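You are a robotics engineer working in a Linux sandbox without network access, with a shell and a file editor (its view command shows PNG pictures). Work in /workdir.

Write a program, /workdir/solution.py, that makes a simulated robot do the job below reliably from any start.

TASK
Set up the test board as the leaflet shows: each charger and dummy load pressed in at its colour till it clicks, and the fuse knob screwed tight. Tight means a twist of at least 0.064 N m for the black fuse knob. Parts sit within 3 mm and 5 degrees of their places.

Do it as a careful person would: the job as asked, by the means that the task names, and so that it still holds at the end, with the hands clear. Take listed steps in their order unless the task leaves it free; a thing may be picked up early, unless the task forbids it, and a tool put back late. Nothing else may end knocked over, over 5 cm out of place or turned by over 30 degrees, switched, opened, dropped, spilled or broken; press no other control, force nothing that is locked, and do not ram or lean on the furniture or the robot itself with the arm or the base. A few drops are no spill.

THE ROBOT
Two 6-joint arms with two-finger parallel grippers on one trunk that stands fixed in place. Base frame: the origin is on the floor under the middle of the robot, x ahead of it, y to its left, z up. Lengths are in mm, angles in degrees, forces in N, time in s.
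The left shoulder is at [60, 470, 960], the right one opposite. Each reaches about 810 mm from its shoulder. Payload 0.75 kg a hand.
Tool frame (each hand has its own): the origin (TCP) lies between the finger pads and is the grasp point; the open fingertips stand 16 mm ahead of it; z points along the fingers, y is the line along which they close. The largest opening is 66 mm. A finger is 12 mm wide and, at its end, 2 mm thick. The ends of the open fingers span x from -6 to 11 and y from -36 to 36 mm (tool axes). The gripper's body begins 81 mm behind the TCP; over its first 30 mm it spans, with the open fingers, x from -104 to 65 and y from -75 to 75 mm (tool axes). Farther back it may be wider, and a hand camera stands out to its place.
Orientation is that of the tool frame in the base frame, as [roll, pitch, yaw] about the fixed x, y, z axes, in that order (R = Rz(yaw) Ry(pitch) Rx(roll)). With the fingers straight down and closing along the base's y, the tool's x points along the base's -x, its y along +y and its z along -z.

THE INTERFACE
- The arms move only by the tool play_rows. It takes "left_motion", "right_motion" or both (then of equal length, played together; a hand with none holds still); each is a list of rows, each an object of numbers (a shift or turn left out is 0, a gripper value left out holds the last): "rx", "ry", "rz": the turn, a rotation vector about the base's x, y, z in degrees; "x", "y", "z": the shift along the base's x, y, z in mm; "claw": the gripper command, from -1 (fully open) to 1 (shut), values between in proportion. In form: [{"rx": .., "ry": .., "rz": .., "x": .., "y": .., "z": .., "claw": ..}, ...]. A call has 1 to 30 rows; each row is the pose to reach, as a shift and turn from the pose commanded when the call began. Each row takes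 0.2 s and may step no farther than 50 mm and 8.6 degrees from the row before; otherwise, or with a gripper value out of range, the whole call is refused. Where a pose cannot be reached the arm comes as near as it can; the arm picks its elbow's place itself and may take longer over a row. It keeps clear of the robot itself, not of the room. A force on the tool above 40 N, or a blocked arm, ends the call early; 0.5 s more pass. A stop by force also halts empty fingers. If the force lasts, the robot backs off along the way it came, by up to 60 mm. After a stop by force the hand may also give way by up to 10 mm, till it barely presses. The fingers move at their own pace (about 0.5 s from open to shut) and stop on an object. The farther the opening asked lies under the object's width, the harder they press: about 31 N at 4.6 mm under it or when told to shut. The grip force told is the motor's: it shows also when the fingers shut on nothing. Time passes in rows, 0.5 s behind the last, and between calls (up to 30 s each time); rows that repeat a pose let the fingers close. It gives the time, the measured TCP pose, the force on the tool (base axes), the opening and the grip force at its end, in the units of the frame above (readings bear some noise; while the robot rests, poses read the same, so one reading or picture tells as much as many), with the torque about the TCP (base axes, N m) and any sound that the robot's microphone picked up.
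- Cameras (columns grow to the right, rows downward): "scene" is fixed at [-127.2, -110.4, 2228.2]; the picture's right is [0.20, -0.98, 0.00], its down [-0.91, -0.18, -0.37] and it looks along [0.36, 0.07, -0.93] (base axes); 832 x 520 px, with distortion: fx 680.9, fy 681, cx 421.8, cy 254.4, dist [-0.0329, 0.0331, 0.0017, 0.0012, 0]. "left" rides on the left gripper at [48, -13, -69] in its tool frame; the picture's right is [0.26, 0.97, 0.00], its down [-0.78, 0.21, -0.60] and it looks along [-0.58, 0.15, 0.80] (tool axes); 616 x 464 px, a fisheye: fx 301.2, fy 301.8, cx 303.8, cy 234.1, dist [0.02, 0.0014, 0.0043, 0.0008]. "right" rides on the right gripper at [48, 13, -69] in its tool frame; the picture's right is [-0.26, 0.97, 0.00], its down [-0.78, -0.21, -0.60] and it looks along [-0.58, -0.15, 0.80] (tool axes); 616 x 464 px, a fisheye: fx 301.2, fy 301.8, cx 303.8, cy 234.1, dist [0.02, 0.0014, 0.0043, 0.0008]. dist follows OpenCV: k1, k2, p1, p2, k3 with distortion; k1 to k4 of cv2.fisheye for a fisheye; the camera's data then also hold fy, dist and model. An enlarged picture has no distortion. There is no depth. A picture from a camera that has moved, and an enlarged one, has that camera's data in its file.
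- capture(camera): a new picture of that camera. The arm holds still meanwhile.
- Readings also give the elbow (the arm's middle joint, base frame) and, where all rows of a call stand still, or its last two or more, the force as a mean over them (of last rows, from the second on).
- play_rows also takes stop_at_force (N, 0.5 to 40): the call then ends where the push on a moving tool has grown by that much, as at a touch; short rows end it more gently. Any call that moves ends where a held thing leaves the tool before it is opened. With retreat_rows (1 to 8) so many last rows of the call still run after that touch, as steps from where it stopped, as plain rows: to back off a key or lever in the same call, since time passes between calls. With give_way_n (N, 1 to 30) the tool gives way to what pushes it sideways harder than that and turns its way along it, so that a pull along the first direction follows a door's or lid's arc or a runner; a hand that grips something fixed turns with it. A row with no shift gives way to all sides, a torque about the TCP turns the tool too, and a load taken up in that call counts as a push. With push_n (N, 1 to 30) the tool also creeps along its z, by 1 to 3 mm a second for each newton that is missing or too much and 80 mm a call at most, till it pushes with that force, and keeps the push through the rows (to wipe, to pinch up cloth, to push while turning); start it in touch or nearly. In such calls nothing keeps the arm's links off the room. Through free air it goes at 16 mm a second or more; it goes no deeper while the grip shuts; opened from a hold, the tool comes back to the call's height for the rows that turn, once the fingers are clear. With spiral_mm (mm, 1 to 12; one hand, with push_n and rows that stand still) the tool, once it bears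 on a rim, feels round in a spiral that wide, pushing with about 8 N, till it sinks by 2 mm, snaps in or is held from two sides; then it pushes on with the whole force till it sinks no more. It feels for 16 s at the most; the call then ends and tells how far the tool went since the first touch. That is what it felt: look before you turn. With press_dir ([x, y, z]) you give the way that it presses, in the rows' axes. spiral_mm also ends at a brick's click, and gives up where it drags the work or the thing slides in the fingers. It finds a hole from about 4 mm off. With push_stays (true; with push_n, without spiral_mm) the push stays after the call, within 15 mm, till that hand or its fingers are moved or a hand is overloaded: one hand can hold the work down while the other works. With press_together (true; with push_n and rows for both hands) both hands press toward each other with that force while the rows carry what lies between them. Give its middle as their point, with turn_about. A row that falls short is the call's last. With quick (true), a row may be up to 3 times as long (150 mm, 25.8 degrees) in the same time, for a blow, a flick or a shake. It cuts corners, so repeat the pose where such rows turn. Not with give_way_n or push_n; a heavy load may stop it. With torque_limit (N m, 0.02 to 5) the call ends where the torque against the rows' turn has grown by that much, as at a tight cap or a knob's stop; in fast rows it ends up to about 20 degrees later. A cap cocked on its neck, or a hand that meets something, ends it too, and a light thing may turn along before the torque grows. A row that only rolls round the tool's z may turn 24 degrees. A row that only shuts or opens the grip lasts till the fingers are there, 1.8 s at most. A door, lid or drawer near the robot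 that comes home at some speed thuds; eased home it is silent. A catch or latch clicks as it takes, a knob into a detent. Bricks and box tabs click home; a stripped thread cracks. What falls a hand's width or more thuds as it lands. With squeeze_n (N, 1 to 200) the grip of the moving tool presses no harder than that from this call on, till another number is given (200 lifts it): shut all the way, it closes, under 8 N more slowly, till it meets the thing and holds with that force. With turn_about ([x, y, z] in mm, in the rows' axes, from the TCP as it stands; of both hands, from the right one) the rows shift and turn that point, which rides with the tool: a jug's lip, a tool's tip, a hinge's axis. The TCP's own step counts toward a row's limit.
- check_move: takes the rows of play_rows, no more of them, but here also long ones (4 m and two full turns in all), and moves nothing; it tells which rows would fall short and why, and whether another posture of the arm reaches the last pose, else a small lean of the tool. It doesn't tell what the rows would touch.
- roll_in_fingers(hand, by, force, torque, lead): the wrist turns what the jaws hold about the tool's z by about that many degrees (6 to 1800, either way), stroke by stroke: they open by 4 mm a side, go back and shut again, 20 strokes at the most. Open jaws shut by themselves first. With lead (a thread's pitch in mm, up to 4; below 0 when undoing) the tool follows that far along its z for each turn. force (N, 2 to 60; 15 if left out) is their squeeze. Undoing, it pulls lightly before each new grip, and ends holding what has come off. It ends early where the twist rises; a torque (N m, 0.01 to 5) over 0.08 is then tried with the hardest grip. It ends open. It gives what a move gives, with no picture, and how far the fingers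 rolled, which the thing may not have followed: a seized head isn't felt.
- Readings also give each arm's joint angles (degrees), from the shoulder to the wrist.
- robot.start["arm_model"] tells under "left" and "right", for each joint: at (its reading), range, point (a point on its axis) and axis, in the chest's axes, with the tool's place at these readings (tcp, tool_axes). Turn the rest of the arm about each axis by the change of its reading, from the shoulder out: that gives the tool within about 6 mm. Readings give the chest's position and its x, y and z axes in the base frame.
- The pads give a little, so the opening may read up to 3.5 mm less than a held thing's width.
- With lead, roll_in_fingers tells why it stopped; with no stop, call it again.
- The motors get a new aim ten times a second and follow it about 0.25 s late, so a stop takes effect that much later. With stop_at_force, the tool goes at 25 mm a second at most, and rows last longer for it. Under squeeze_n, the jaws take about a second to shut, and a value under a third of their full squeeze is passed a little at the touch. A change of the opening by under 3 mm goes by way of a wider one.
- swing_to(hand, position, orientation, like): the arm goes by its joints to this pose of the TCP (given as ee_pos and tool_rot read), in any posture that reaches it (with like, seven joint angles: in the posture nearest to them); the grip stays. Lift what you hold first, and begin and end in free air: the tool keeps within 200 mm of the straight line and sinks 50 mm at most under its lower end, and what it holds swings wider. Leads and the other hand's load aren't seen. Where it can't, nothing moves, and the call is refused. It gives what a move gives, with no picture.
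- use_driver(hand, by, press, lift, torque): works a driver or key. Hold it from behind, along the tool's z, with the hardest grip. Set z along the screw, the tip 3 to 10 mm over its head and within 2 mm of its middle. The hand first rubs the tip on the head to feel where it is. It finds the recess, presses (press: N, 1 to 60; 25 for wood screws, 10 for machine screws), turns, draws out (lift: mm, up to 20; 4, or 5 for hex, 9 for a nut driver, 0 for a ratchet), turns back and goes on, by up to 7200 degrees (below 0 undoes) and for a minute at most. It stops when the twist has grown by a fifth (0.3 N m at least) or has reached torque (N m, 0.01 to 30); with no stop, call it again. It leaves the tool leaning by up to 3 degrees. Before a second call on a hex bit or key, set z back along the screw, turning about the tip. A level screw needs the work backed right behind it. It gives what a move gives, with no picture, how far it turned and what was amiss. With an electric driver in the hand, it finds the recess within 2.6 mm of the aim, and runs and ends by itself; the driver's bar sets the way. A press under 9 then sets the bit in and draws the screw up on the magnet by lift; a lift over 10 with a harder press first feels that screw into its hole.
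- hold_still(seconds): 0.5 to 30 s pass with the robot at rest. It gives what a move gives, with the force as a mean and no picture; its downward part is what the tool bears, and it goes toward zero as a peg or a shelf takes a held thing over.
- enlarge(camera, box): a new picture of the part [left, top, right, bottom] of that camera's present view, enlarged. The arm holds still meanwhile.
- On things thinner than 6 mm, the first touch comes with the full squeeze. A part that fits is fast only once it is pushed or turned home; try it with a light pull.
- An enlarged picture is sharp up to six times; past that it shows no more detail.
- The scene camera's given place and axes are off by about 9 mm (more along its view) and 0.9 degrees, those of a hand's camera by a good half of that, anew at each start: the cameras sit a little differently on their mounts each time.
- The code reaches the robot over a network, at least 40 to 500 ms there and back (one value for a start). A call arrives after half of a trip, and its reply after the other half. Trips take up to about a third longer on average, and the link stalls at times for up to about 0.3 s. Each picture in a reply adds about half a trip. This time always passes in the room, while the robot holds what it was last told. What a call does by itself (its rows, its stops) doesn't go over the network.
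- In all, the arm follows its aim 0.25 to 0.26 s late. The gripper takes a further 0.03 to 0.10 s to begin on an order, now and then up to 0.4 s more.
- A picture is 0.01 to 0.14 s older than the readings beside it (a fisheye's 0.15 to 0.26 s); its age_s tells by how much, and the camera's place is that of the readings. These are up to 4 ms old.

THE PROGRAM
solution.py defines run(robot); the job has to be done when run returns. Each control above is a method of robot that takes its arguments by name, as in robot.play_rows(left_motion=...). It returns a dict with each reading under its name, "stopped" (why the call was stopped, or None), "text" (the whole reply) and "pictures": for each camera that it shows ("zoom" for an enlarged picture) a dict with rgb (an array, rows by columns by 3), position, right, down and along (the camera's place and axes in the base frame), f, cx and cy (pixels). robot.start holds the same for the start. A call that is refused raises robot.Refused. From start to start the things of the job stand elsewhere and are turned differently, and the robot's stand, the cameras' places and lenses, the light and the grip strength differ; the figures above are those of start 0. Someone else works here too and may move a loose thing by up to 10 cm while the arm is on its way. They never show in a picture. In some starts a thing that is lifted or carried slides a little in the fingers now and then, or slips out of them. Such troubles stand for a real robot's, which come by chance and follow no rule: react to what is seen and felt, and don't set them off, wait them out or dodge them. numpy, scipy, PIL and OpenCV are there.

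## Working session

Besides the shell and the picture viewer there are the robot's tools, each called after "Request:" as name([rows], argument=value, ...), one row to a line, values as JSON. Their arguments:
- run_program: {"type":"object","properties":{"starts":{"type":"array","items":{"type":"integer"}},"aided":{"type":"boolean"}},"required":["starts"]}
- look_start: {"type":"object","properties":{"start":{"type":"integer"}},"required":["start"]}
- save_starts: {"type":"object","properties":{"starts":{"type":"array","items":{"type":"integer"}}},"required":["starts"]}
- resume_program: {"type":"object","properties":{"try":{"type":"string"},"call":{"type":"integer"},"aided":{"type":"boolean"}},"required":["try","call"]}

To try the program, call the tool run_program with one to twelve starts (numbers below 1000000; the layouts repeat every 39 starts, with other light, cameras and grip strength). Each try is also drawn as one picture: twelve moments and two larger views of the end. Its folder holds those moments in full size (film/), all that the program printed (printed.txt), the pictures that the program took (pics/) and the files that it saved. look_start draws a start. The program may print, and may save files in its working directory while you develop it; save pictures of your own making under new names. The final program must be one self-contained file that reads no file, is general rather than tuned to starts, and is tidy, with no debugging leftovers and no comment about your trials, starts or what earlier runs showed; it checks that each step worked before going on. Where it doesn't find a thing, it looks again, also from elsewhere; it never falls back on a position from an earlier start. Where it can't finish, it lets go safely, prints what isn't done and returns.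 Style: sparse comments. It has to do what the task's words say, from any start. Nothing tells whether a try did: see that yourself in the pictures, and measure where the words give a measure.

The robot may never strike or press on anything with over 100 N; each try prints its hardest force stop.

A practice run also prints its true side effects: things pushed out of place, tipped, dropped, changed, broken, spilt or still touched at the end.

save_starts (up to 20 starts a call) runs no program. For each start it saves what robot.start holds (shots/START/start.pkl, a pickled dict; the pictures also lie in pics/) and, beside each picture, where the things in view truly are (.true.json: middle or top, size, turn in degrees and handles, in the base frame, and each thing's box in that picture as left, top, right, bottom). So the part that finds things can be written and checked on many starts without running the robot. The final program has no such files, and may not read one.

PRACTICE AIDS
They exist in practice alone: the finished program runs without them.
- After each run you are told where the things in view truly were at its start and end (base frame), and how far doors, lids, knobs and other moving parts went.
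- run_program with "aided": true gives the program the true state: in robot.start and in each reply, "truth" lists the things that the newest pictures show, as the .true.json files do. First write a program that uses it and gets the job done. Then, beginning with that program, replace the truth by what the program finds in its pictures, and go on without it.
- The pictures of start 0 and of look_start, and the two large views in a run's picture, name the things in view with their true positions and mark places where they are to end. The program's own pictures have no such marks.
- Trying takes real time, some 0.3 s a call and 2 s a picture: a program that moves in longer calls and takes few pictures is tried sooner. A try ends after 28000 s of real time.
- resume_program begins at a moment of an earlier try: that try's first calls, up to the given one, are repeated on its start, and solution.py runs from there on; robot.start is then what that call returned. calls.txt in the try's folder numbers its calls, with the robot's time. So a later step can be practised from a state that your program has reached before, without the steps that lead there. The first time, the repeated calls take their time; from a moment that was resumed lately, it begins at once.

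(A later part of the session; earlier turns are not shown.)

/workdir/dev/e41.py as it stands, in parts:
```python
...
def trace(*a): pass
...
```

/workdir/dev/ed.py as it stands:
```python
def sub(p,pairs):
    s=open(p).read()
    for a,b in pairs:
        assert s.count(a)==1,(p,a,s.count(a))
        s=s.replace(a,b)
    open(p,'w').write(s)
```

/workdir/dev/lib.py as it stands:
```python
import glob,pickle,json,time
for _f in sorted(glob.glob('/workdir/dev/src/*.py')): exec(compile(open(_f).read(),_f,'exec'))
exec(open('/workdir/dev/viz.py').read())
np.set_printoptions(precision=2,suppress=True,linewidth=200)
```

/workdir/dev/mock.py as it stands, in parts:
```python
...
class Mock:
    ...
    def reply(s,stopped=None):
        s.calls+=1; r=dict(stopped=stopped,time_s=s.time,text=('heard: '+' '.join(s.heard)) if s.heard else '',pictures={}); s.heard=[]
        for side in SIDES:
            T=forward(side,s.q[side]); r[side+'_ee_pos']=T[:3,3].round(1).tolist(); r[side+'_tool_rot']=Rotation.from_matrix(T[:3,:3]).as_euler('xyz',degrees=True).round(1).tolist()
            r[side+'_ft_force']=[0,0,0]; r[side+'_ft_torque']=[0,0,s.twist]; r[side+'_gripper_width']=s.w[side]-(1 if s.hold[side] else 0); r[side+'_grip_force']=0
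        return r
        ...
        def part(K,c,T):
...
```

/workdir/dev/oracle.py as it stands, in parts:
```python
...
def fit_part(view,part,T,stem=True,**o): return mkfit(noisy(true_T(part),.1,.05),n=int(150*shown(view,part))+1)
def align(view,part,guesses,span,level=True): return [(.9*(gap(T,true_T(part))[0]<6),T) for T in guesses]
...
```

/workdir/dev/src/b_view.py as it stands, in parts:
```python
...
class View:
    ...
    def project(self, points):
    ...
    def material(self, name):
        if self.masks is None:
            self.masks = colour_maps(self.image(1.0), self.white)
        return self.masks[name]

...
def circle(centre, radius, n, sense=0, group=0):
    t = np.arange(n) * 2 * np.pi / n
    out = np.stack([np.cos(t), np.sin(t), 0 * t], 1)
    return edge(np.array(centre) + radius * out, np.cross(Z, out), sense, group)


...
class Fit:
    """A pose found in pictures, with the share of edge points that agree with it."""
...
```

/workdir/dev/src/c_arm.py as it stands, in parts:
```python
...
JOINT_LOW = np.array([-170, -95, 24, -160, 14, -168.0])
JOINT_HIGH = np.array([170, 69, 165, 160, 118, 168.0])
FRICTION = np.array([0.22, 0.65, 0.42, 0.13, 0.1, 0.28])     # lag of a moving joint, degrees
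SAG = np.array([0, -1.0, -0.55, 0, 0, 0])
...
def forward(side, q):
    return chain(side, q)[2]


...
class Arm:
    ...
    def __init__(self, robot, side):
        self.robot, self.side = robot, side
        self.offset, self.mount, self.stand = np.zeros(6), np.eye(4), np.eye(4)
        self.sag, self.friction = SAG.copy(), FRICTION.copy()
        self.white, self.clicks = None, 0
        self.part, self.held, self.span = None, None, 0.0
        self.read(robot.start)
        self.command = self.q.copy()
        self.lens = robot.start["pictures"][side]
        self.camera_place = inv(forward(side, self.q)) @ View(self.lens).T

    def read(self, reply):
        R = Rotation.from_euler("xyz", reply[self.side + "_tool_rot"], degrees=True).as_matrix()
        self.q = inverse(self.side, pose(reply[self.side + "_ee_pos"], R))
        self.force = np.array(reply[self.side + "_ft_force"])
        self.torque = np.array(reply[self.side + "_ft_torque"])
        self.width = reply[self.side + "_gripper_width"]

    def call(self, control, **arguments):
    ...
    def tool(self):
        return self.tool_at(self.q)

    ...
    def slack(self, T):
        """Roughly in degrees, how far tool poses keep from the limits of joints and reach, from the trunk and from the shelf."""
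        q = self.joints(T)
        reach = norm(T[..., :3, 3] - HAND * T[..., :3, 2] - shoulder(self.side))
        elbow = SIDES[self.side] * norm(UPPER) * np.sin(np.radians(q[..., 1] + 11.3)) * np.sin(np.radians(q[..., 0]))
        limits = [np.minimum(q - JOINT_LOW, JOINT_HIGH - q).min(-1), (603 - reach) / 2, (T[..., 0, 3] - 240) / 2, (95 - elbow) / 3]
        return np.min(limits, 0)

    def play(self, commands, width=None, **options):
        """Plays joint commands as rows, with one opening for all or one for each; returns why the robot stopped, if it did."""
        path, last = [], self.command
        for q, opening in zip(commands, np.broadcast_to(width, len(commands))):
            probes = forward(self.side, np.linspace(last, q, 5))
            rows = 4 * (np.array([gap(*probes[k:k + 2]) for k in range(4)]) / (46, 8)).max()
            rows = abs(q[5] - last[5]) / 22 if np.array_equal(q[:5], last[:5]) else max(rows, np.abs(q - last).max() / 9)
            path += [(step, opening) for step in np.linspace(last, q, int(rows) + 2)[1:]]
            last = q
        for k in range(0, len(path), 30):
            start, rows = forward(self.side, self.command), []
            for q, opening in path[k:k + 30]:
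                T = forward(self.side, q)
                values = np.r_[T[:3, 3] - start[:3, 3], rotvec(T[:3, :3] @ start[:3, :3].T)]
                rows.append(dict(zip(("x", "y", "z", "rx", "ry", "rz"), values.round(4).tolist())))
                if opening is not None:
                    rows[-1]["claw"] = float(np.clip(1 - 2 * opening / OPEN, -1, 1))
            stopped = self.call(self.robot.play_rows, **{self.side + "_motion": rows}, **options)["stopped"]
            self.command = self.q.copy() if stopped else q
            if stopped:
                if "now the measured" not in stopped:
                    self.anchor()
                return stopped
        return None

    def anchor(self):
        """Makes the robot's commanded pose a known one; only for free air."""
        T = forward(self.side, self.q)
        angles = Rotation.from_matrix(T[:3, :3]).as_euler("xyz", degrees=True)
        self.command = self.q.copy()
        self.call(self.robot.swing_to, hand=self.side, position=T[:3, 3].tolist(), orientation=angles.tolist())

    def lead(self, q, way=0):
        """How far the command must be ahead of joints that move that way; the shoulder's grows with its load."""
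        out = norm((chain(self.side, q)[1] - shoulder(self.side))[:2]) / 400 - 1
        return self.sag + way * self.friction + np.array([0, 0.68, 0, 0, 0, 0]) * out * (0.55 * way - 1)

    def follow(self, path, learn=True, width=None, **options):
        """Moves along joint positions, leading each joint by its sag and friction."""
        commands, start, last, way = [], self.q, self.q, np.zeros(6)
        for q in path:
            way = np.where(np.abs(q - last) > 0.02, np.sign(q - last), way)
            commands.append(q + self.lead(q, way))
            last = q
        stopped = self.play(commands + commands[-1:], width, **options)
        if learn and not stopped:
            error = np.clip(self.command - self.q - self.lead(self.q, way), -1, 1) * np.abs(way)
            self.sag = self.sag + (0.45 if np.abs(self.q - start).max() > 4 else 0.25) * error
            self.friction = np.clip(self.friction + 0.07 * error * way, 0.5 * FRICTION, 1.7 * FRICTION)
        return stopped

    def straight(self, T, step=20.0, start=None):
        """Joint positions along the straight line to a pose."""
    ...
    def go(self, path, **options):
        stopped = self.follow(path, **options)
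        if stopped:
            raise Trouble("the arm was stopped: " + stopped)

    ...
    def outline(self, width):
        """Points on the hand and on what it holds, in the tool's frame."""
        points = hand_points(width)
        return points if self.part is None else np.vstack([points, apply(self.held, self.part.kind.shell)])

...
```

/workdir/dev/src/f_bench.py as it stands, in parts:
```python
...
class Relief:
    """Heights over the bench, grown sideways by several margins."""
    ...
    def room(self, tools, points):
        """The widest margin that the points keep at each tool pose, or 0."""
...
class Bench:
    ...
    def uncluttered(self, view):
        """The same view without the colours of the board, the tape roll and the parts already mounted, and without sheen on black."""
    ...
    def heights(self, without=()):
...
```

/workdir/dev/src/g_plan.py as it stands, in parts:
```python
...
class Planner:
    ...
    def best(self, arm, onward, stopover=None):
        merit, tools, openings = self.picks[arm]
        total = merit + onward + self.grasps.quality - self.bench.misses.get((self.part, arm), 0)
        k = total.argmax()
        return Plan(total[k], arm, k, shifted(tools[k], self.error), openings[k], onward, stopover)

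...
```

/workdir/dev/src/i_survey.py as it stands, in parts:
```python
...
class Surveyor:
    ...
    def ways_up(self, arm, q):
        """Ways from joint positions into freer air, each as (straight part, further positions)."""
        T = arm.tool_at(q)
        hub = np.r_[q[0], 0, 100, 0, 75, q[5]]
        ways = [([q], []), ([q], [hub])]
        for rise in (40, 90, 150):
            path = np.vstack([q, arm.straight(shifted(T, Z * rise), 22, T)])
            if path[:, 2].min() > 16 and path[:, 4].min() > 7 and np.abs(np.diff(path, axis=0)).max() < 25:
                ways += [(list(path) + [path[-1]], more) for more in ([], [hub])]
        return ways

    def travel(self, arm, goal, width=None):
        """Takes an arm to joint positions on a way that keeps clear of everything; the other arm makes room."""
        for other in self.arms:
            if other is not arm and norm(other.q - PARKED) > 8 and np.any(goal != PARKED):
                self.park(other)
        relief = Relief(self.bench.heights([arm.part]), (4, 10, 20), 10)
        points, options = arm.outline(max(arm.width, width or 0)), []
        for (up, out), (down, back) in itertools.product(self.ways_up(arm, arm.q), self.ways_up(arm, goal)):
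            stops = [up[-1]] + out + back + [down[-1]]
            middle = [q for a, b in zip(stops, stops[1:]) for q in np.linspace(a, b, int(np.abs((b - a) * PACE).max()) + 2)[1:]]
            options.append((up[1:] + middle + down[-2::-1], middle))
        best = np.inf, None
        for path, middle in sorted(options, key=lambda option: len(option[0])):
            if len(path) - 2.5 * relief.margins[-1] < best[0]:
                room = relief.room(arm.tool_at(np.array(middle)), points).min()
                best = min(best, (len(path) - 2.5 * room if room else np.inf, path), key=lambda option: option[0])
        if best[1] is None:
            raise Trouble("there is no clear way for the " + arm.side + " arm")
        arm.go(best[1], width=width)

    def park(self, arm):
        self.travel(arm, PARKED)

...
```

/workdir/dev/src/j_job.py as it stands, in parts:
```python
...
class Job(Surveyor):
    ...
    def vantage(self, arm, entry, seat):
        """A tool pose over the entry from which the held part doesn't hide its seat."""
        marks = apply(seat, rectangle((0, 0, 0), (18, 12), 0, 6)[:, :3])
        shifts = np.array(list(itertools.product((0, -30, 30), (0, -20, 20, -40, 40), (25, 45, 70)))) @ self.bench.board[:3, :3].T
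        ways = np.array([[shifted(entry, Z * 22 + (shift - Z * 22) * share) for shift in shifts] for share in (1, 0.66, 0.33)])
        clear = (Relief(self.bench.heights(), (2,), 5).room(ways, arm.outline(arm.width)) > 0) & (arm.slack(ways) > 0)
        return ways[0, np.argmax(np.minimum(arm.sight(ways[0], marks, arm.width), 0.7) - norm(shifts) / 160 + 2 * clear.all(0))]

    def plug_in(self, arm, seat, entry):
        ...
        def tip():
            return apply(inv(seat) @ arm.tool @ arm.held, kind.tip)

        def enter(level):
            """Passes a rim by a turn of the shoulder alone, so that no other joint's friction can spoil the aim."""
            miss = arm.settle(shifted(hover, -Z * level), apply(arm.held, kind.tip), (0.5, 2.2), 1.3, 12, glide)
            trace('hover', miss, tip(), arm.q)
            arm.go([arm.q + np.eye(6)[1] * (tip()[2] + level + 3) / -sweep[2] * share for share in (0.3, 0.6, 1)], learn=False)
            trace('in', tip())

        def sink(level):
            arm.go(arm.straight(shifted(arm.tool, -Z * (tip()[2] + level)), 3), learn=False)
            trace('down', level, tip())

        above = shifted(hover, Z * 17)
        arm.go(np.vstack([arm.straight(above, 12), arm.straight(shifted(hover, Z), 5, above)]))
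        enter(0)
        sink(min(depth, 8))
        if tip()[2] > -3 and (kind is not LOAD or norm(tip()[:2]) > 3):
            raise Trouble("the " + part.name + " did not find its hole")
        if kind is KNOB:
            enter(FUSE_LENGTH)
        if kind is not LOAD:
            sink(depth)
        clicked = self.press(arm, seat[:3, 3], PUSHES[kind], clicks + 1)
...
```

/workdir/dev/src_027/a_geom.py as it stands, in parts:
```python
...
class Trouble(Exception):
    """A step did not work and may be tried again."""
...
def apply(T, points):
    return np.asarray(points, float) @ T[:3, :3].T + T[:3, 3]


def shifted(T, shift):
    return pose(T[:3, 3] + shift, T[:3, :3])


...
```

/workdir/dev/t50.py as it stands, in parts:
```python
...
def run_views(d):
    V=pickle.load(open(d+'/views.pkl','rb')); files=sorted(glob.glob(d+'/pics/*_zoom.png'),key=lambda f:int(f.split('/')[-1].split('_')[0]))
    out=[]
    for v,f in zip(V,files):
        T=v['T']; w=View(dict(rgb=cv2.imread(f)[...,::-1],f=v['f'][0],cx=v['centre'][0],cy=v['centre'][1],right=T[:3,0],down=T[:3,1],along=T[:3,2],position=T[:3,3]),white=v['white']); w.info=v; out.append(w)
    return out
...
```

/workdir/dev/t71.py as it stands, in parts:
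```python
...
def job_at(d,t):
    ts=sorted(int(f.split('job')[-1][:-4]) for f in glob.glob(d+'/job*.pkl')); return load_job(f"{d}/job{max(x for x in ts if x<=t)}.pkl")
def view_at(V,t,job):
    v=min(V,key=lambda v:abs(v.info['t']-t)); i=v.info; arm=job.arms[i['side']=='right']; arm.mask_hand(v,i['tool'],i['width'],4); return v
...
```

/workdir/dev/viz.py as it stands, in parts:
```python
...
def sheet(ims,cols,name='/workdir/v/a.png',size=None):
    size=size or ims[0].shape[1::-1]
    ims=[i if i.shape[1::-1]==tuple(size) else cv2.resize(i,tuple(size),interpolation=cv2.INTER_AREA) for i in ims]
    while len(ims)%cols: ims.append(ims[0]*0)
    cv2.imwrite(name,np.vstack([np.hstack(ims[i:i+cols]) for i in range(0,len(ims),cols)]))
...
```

```bash
cd /workdir/dev; PYTHONPATH=. python3 - <<'E'
from ed import sub
sub('src/c_arm.py',[
("JOINT_HIGH = np.array([170, 69, 165, 160, 118, 168.0])","JOINT_HIGH = np.array([170, 69, 151, 160, 118, 168.0])"),
("""        self.white, self.clicks = None, 0
""","""        self.white, self.clicks, self.adrift = None, 0, True
"""),
("""        self.force = np.array(reply[self.side + "_ft_force"])
""","""        self.posture = reply[self.side + "_joint angles"]
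        self.force = np.array(reply[self.side + "_ft_force"])
"""),
("""            stopped = self.call(self.robot.play_rows, **{self.side + "_motion": rows}, **options)["stopped"]
            self.command = self.q.copy() if stopped else q
            if stopped:
                if "now the measured" not in stopped:
                    self.anchor()
                return stopped
        return None
""","""            reply = self.call(self.robot.play_rows, **{self.side + "_motion": rows}, **options)
            stopped = reply["stopped"] or next((name for name in reply if "out of reach" in name), None)
            if stopped:
                trace('SHORT', [row for row in reply["text"].splitlines() if "out of reach" in row])
                self.command, self.adrift = self.q + self.lead(self.q), True
                return stopped
            self.command = q
        return None
"""),
('''        """Makes the robot's commanded pose a known one; only for free air."""
        T = forward(self.side, self.q)
        angles = Rotation.from_matrix(T[:3, :3]).as_euler("xyz", degrees=True)
        self.command = self.q.copy()
        self.call(self.robot.swing_to, hand=self.side, position=T[:3, 3].tolist(), orientation=angles.tolist())
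''','''        """Makes the robot's commanded pose a known one, which it isn't at the start or after a stop; only for free air."""
        command = self.q + self.lead(self.q)
        T = forward(self.side, command)
        angles = Rotation.from_matrix(T[:3, :3]).as_euler("xyz", degrees=True)
        self.call(self.robot.swing_to, hand=self.side, position=T[:3, 3].tolist(), orientation=angles.tolist(), like=list(self.posture))
        self.command, self.adrift = command, False
'''),
("""        if learn and not stopped:
""","""        if learn and not self.adrift:
"""),
("""            self.sag = self.sag + (0.45 if np.abs(self.q - start).max() > 4 else 0.25) * error
""","""            self.sag = np.clip(self.sag + (0.45 if np.abs(self.q - start).max() > 4 else 0.25) * error, SAG - 1.1, SAG + 1.1)
"""),
])
sub('src/i_survey.py',[
("""            if path[:, 2].min() > 16 and path[:, 4].min() > 7 and""","""            if 16 < path[:, 2].min() and path[:, 2].max() < 155 and path[:, 4].min() > 7 and"""),
("""        arm.go(best[1], width=width)
""","""        arm.go(best[1], width=width)
        if arm.adrift:
            arm.anchor()
"""),
])
sub('src/j_job.py',[
("""        ways = np.array([[shifted(entry, Z * 22 + (shift - Z * 22) * share) for shift in shifts] for share in (1, 0.66, 0.33)])
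        clear = (Relief(self.bench.heights(), (2,), 5).room(ways, arm.outline(arm.width)) > 0) & (arm.slack(ways) > 0)
""","""        ways = np.array([[shifted(entry, shift * (share, share, 1)) for shift in shifts] for share in (1, 0.66, 0.33)])
        clear = (Relief(self.bench.heights(), (6,), 8).room(ways, arm.outline(arm.width)) > 0) & (arm.slack(ways) > 0)
"""),
("""            trace('hover', miss, tip(), arm.q)
""","""            trace('hover', miss, tip(), arm.q)
            if miss > 4:
                raise Trouble("the " + part.name + " could not be lined up")
"""),
("""        above = shifted(hover, Z * 17)
        arm.go(np.vstack([arm.straight(above, 12), arm.straight(shifted(hover, Z), 5, above)]))
""","""        over, above = shifted(hover, Z * max(arm.tool[2, 3] - hover[2, 3], 17)), shifted(hover, Z * 14)
        arm.go(np.vstack([arm.straight(over, 14), arm.straight(above, 14, over), arm.straight(shifted(hover, Z), 5, above)]))
"""),
])
E
grep -n "force" src/*.py | grep -v "def \|#" | head -20; cat t71.py; awk '$1>690 && $1<790' ../runs/037_start195/trace.txt | cut -c1-200; cat ../runs/037_start195/printed.txt; awk '$1>815 && $1<850' ../runs/037_start200/trace.txt | cut -c1-200
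```

```text
src/c_arm.py:114:        self.force = np.array(reply[self.side + "_ft_force"])
src/c_arm.py:253:        """How far the joints' commands must lead for a point of the tool to push with that force."""
src/c_arm.py:255:        return np.degrees(np.degrees(slopes).T @ force / 1000 / STIFFNESS)
src/h_tow.py:103:            twist = np.abs(np.cross(points - shoulder(arm.side), towing_force(boards, handle, ways))[..., 2]) / 1000
src/j_job.py:24:        """Draws the gripped board along a route, leading the soft joints by as much force as it proves to need."""
src/j_job.py:37:                strain = arm.strain(towing_force(board, handle, way) + extra, apply(board @ hold, PAD), q)
src/j_job.py:194:        """Presses with the least of the forces, then harder till the arm has heard so many clicks in all; tells whether it has."""
src/j_job.py:195:        base, ramp = arm.command.copy(), list(np.arange(0, forces[0], 2.5)[1:])
src/j_job.py:196:        for force in range(forces[0], forces[1] + 1, 4):
src/j_job.py:197:            if arm.play([base + arm.strain(way * f, point) for f in ramp + [force] * 3]) or arm.clicks >= clicks:
src/j_job.py:200:        trace('pressed', force, arm.clicks >= clicks)
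exec(open('/workdir/dev/t50.py').read().split("if __name__")[0])
def job_at(d,t):
    ts=sorted(int(f.split('job')[-1][:-4]) for f in glob.glob(d+'/job*.pkl')); return load_job(f"{d}/job{max(x for x in ts if x<=t)}.pkl")
def view_at(V,t,job):
    v=min(V,key=lambda v:abs(v.info['t']-t)); i=v.info; arm=job.arms[i['side']=='right']; arm.mask_hand(v,i['tool'],i['width'],4); return v
if sys.argv[0].endswith('t71.py'):
  ims=[]
  for d,t0,t1,k in (('036_start164',1047,1075,10),('036_start194',765,800,10)):
    d='/workdir/runs/'+d; V=run_views(d); job=job_at(d,t0); part=job.bench.parts[k]
    for w in V:
        if t0<=w.info['t']<=t1:
            v=view_at(V,w.info['t'],job); u=job.bench.uncluttered(v)
            P=list(job.bench.patches(u,part))
            print(w.info['t'],w.info['side'],'white',v.white,'scale %.1f'%v.scale(v.on_level(v.centre,TABLE)),[(p.round(),) +(lambda s,f:(round(s,2),f and round(f.share,2)))(*recognise(u,part,p,job.bench.levels(u,p))) for p in P])
            c=v.rgb.copy(); c[u.material(part.colour)]=(255,0,255); ims.append(np.hstack([v.rgb,c]) if len(ims)<0 else c)
            pix=v.project(apply(part.T,part.kind.middle)).astype(int)
            if v.inside(pix,10): print('   tints',np.median((tints(v.image(1.0))-v.white)[pix[1]-6:pix[1]+6,pix[0]-6:pix[0]+6].reshape(-1,3),0),v.rgb[pix[1],pix[0]])
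  sheet([i[...,::-1] for i in ims],4,size=(380,380))
692 hover 0.86 [-1.25 0.48 6.2 ] [58.57 51.13 45.14 8.39 63.78 -8.1 ]
693 in [-0.07 -0.26 -3.2 ]
694 SOUND ['heard: snap']
694 down 6.50 [-0.16 0.01 -6.06]
696 pressed 9 True
696 home True [-0.22 0.36 -6.09]
701 --- advance wall 1133 cpu 116
706 refined red load False (0.00 0.00)
706 TROUBLE the red load is no longer where it was
713 --- advance wall 1148 cpu 120
722 refined red load False (0.00 0.00)
722 TROUBLE the red load is no longer where it was
729 --- advance wall 1172 cpu 125
743 refined red load False (0.00 0.00)
743 TROUBLE the red load is no longer where it was
748 --- advance wall 1201 cpu 131
758 refined red load False (0.00 0.00)
758 TROUBLE the red load is no longer where it was
765 --- advance wall 1225 cpu 137
774 refined red load True (1.07 0.92)
785 gripped red load right 0.39 12.90 (14 14) [ 16.38 22.21 126.2 82.81 39.3 -128.31]
785 plan 41 8.47 False
Trying again: the white load did not find its hole
Trying again: the red load is no longer where it was
Trying again: the red load is no longer where it was
Trying again: the red load is no longer where it was
Trying again: the red load is no longer where it was
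The board is set up.
821 --- advance wall 1292 cpu 111
828 refined red load False (0.00 0.00)
828 TROUBLE the red load is no longer where it was
836 --- advance wall 1309 cpu 114
848 refined red load True (2.25 1.17)
```

```bash
cd /workdir/dev; cat t50.py | head -40; cat > t85.py <<'E'
exec(open('/workdir/dev/t71.py').read().split("if sys.argv[0]")[0])
ims=[]
for d,ts in (('037_start195',(706,722,743,774)),('037_start200',(828,848))):
    d='/workdir/runs/'+d; V=run_views(d)
    for t in ts:
        job=job_at(d,t); part=job.bench.parts[5]; v=view_at(V,t,job); u=job.bench.uncluttered(v)
        fits=[fit_part(u,part,T,not part.sunk,sigma=(6,6,1,1.2,1.2,8)) for T in (part.T,align(u,part,[part.T],14)[0][1])]
        print(t,part.sunk,[(round(f.share,2),f.count,round(align(u,part,[f.T],2)[0][0],2),(f.T-part.T)[:3,3].round(1)) for f in fits])
        c=v.rgb.copy(); c[u.material('red')]=(255,0,255); c[v.hidden>0]//=2
        f=max(fits,key=Fit.merit)
        for p in v.project(apply(f.T,part.kind.body)): cv2.circle(c,tuple(p.astype(int)),3,(0,255,0),-1)
        ims+=[v.rgb,c]
sheet([i[...,::-1] for i in ims],4,size=(400,400))
E
python3 t85.py
```

```text
exec(open('/workdir/dev/lib.py').read())
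def trace(*a): print(*a)
src=open('/workdir/dev/x_trace.py').read()
import zlib,io,sys
exec(src[src.index('def load_job'):src.index('_adv=')])
def run_views(d):
    V=pickle.load(open(d+'/views.pkl','rb')); files=sorted(glob.glob(d+'/pics/*_zoom.png'),key=lambda f:int(f.split('/')[-1].split('_')[0]))
    out=[]
    for v,f in zip(V,files):
        T=v['T']; w=View(dict(rgb=cv2.imread(f)[...,::-1],f=v['f'][0],cx=v['centre'][0],cy=v['centre'][1],right=T[:3,0],down=T[:3,1],along=T[:3,2],position=T[:3,3]),white=v['white']); w.info=v; out.append(w)
    return out
if __name__=='__main__' and sys.argv[0].endswith('t50.py'):
    V=run_views('/workdir/runs/030_start82'); ims=[]
    for t in (714,749,782,788):
        v=min(V,key=lambda v:abs(v.info['t']-t)); i=v.info
        print(i['t'],i['width'],i['held'][:3,3],i['held'][:3,2])
        im=draw(v,LOAD.edges,i['tool']@i['held'])
        ims.append(im)
    sheet(ims,2,size=(616,616))
706 True [(0.73, 90, 0.42, array([-2.4, -1.4, -0.1])), (0.94, 114, 0.42, array([-2.4,  0.7, -1.1]))]
722 True [(0.94, 115, 0.38, array([-2.2, -1.1, -0.1])), (0.95, 116, 0.39, array([-1.9,  0.5, -0.6]))]
743 True [(0.73, 88, 0.35, array([ 1. , -0.1,  0.1])), (0.87, 106, 0.39, array([ 3.7,  1.5, -1. ]))]
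774 True [(0.88, 106, 0.48, array([-0.5,  0.7, -0.4])), (0.93, 112, 0.49, array([-0.1,  2.6, -1.2]))]
828 True [(0.67, 76, 0.38, array([ 0. , -1.5,  0.5])), (0.82, 91, 0.37, array([-1. , -1.5,  0.4]))]
848 True [(0.81, 100, 0.76, array([-1.4,  0.7, -0.2])), (0.9, 110, 0.77, array([-1. , -1.4, -1.1]))]
```

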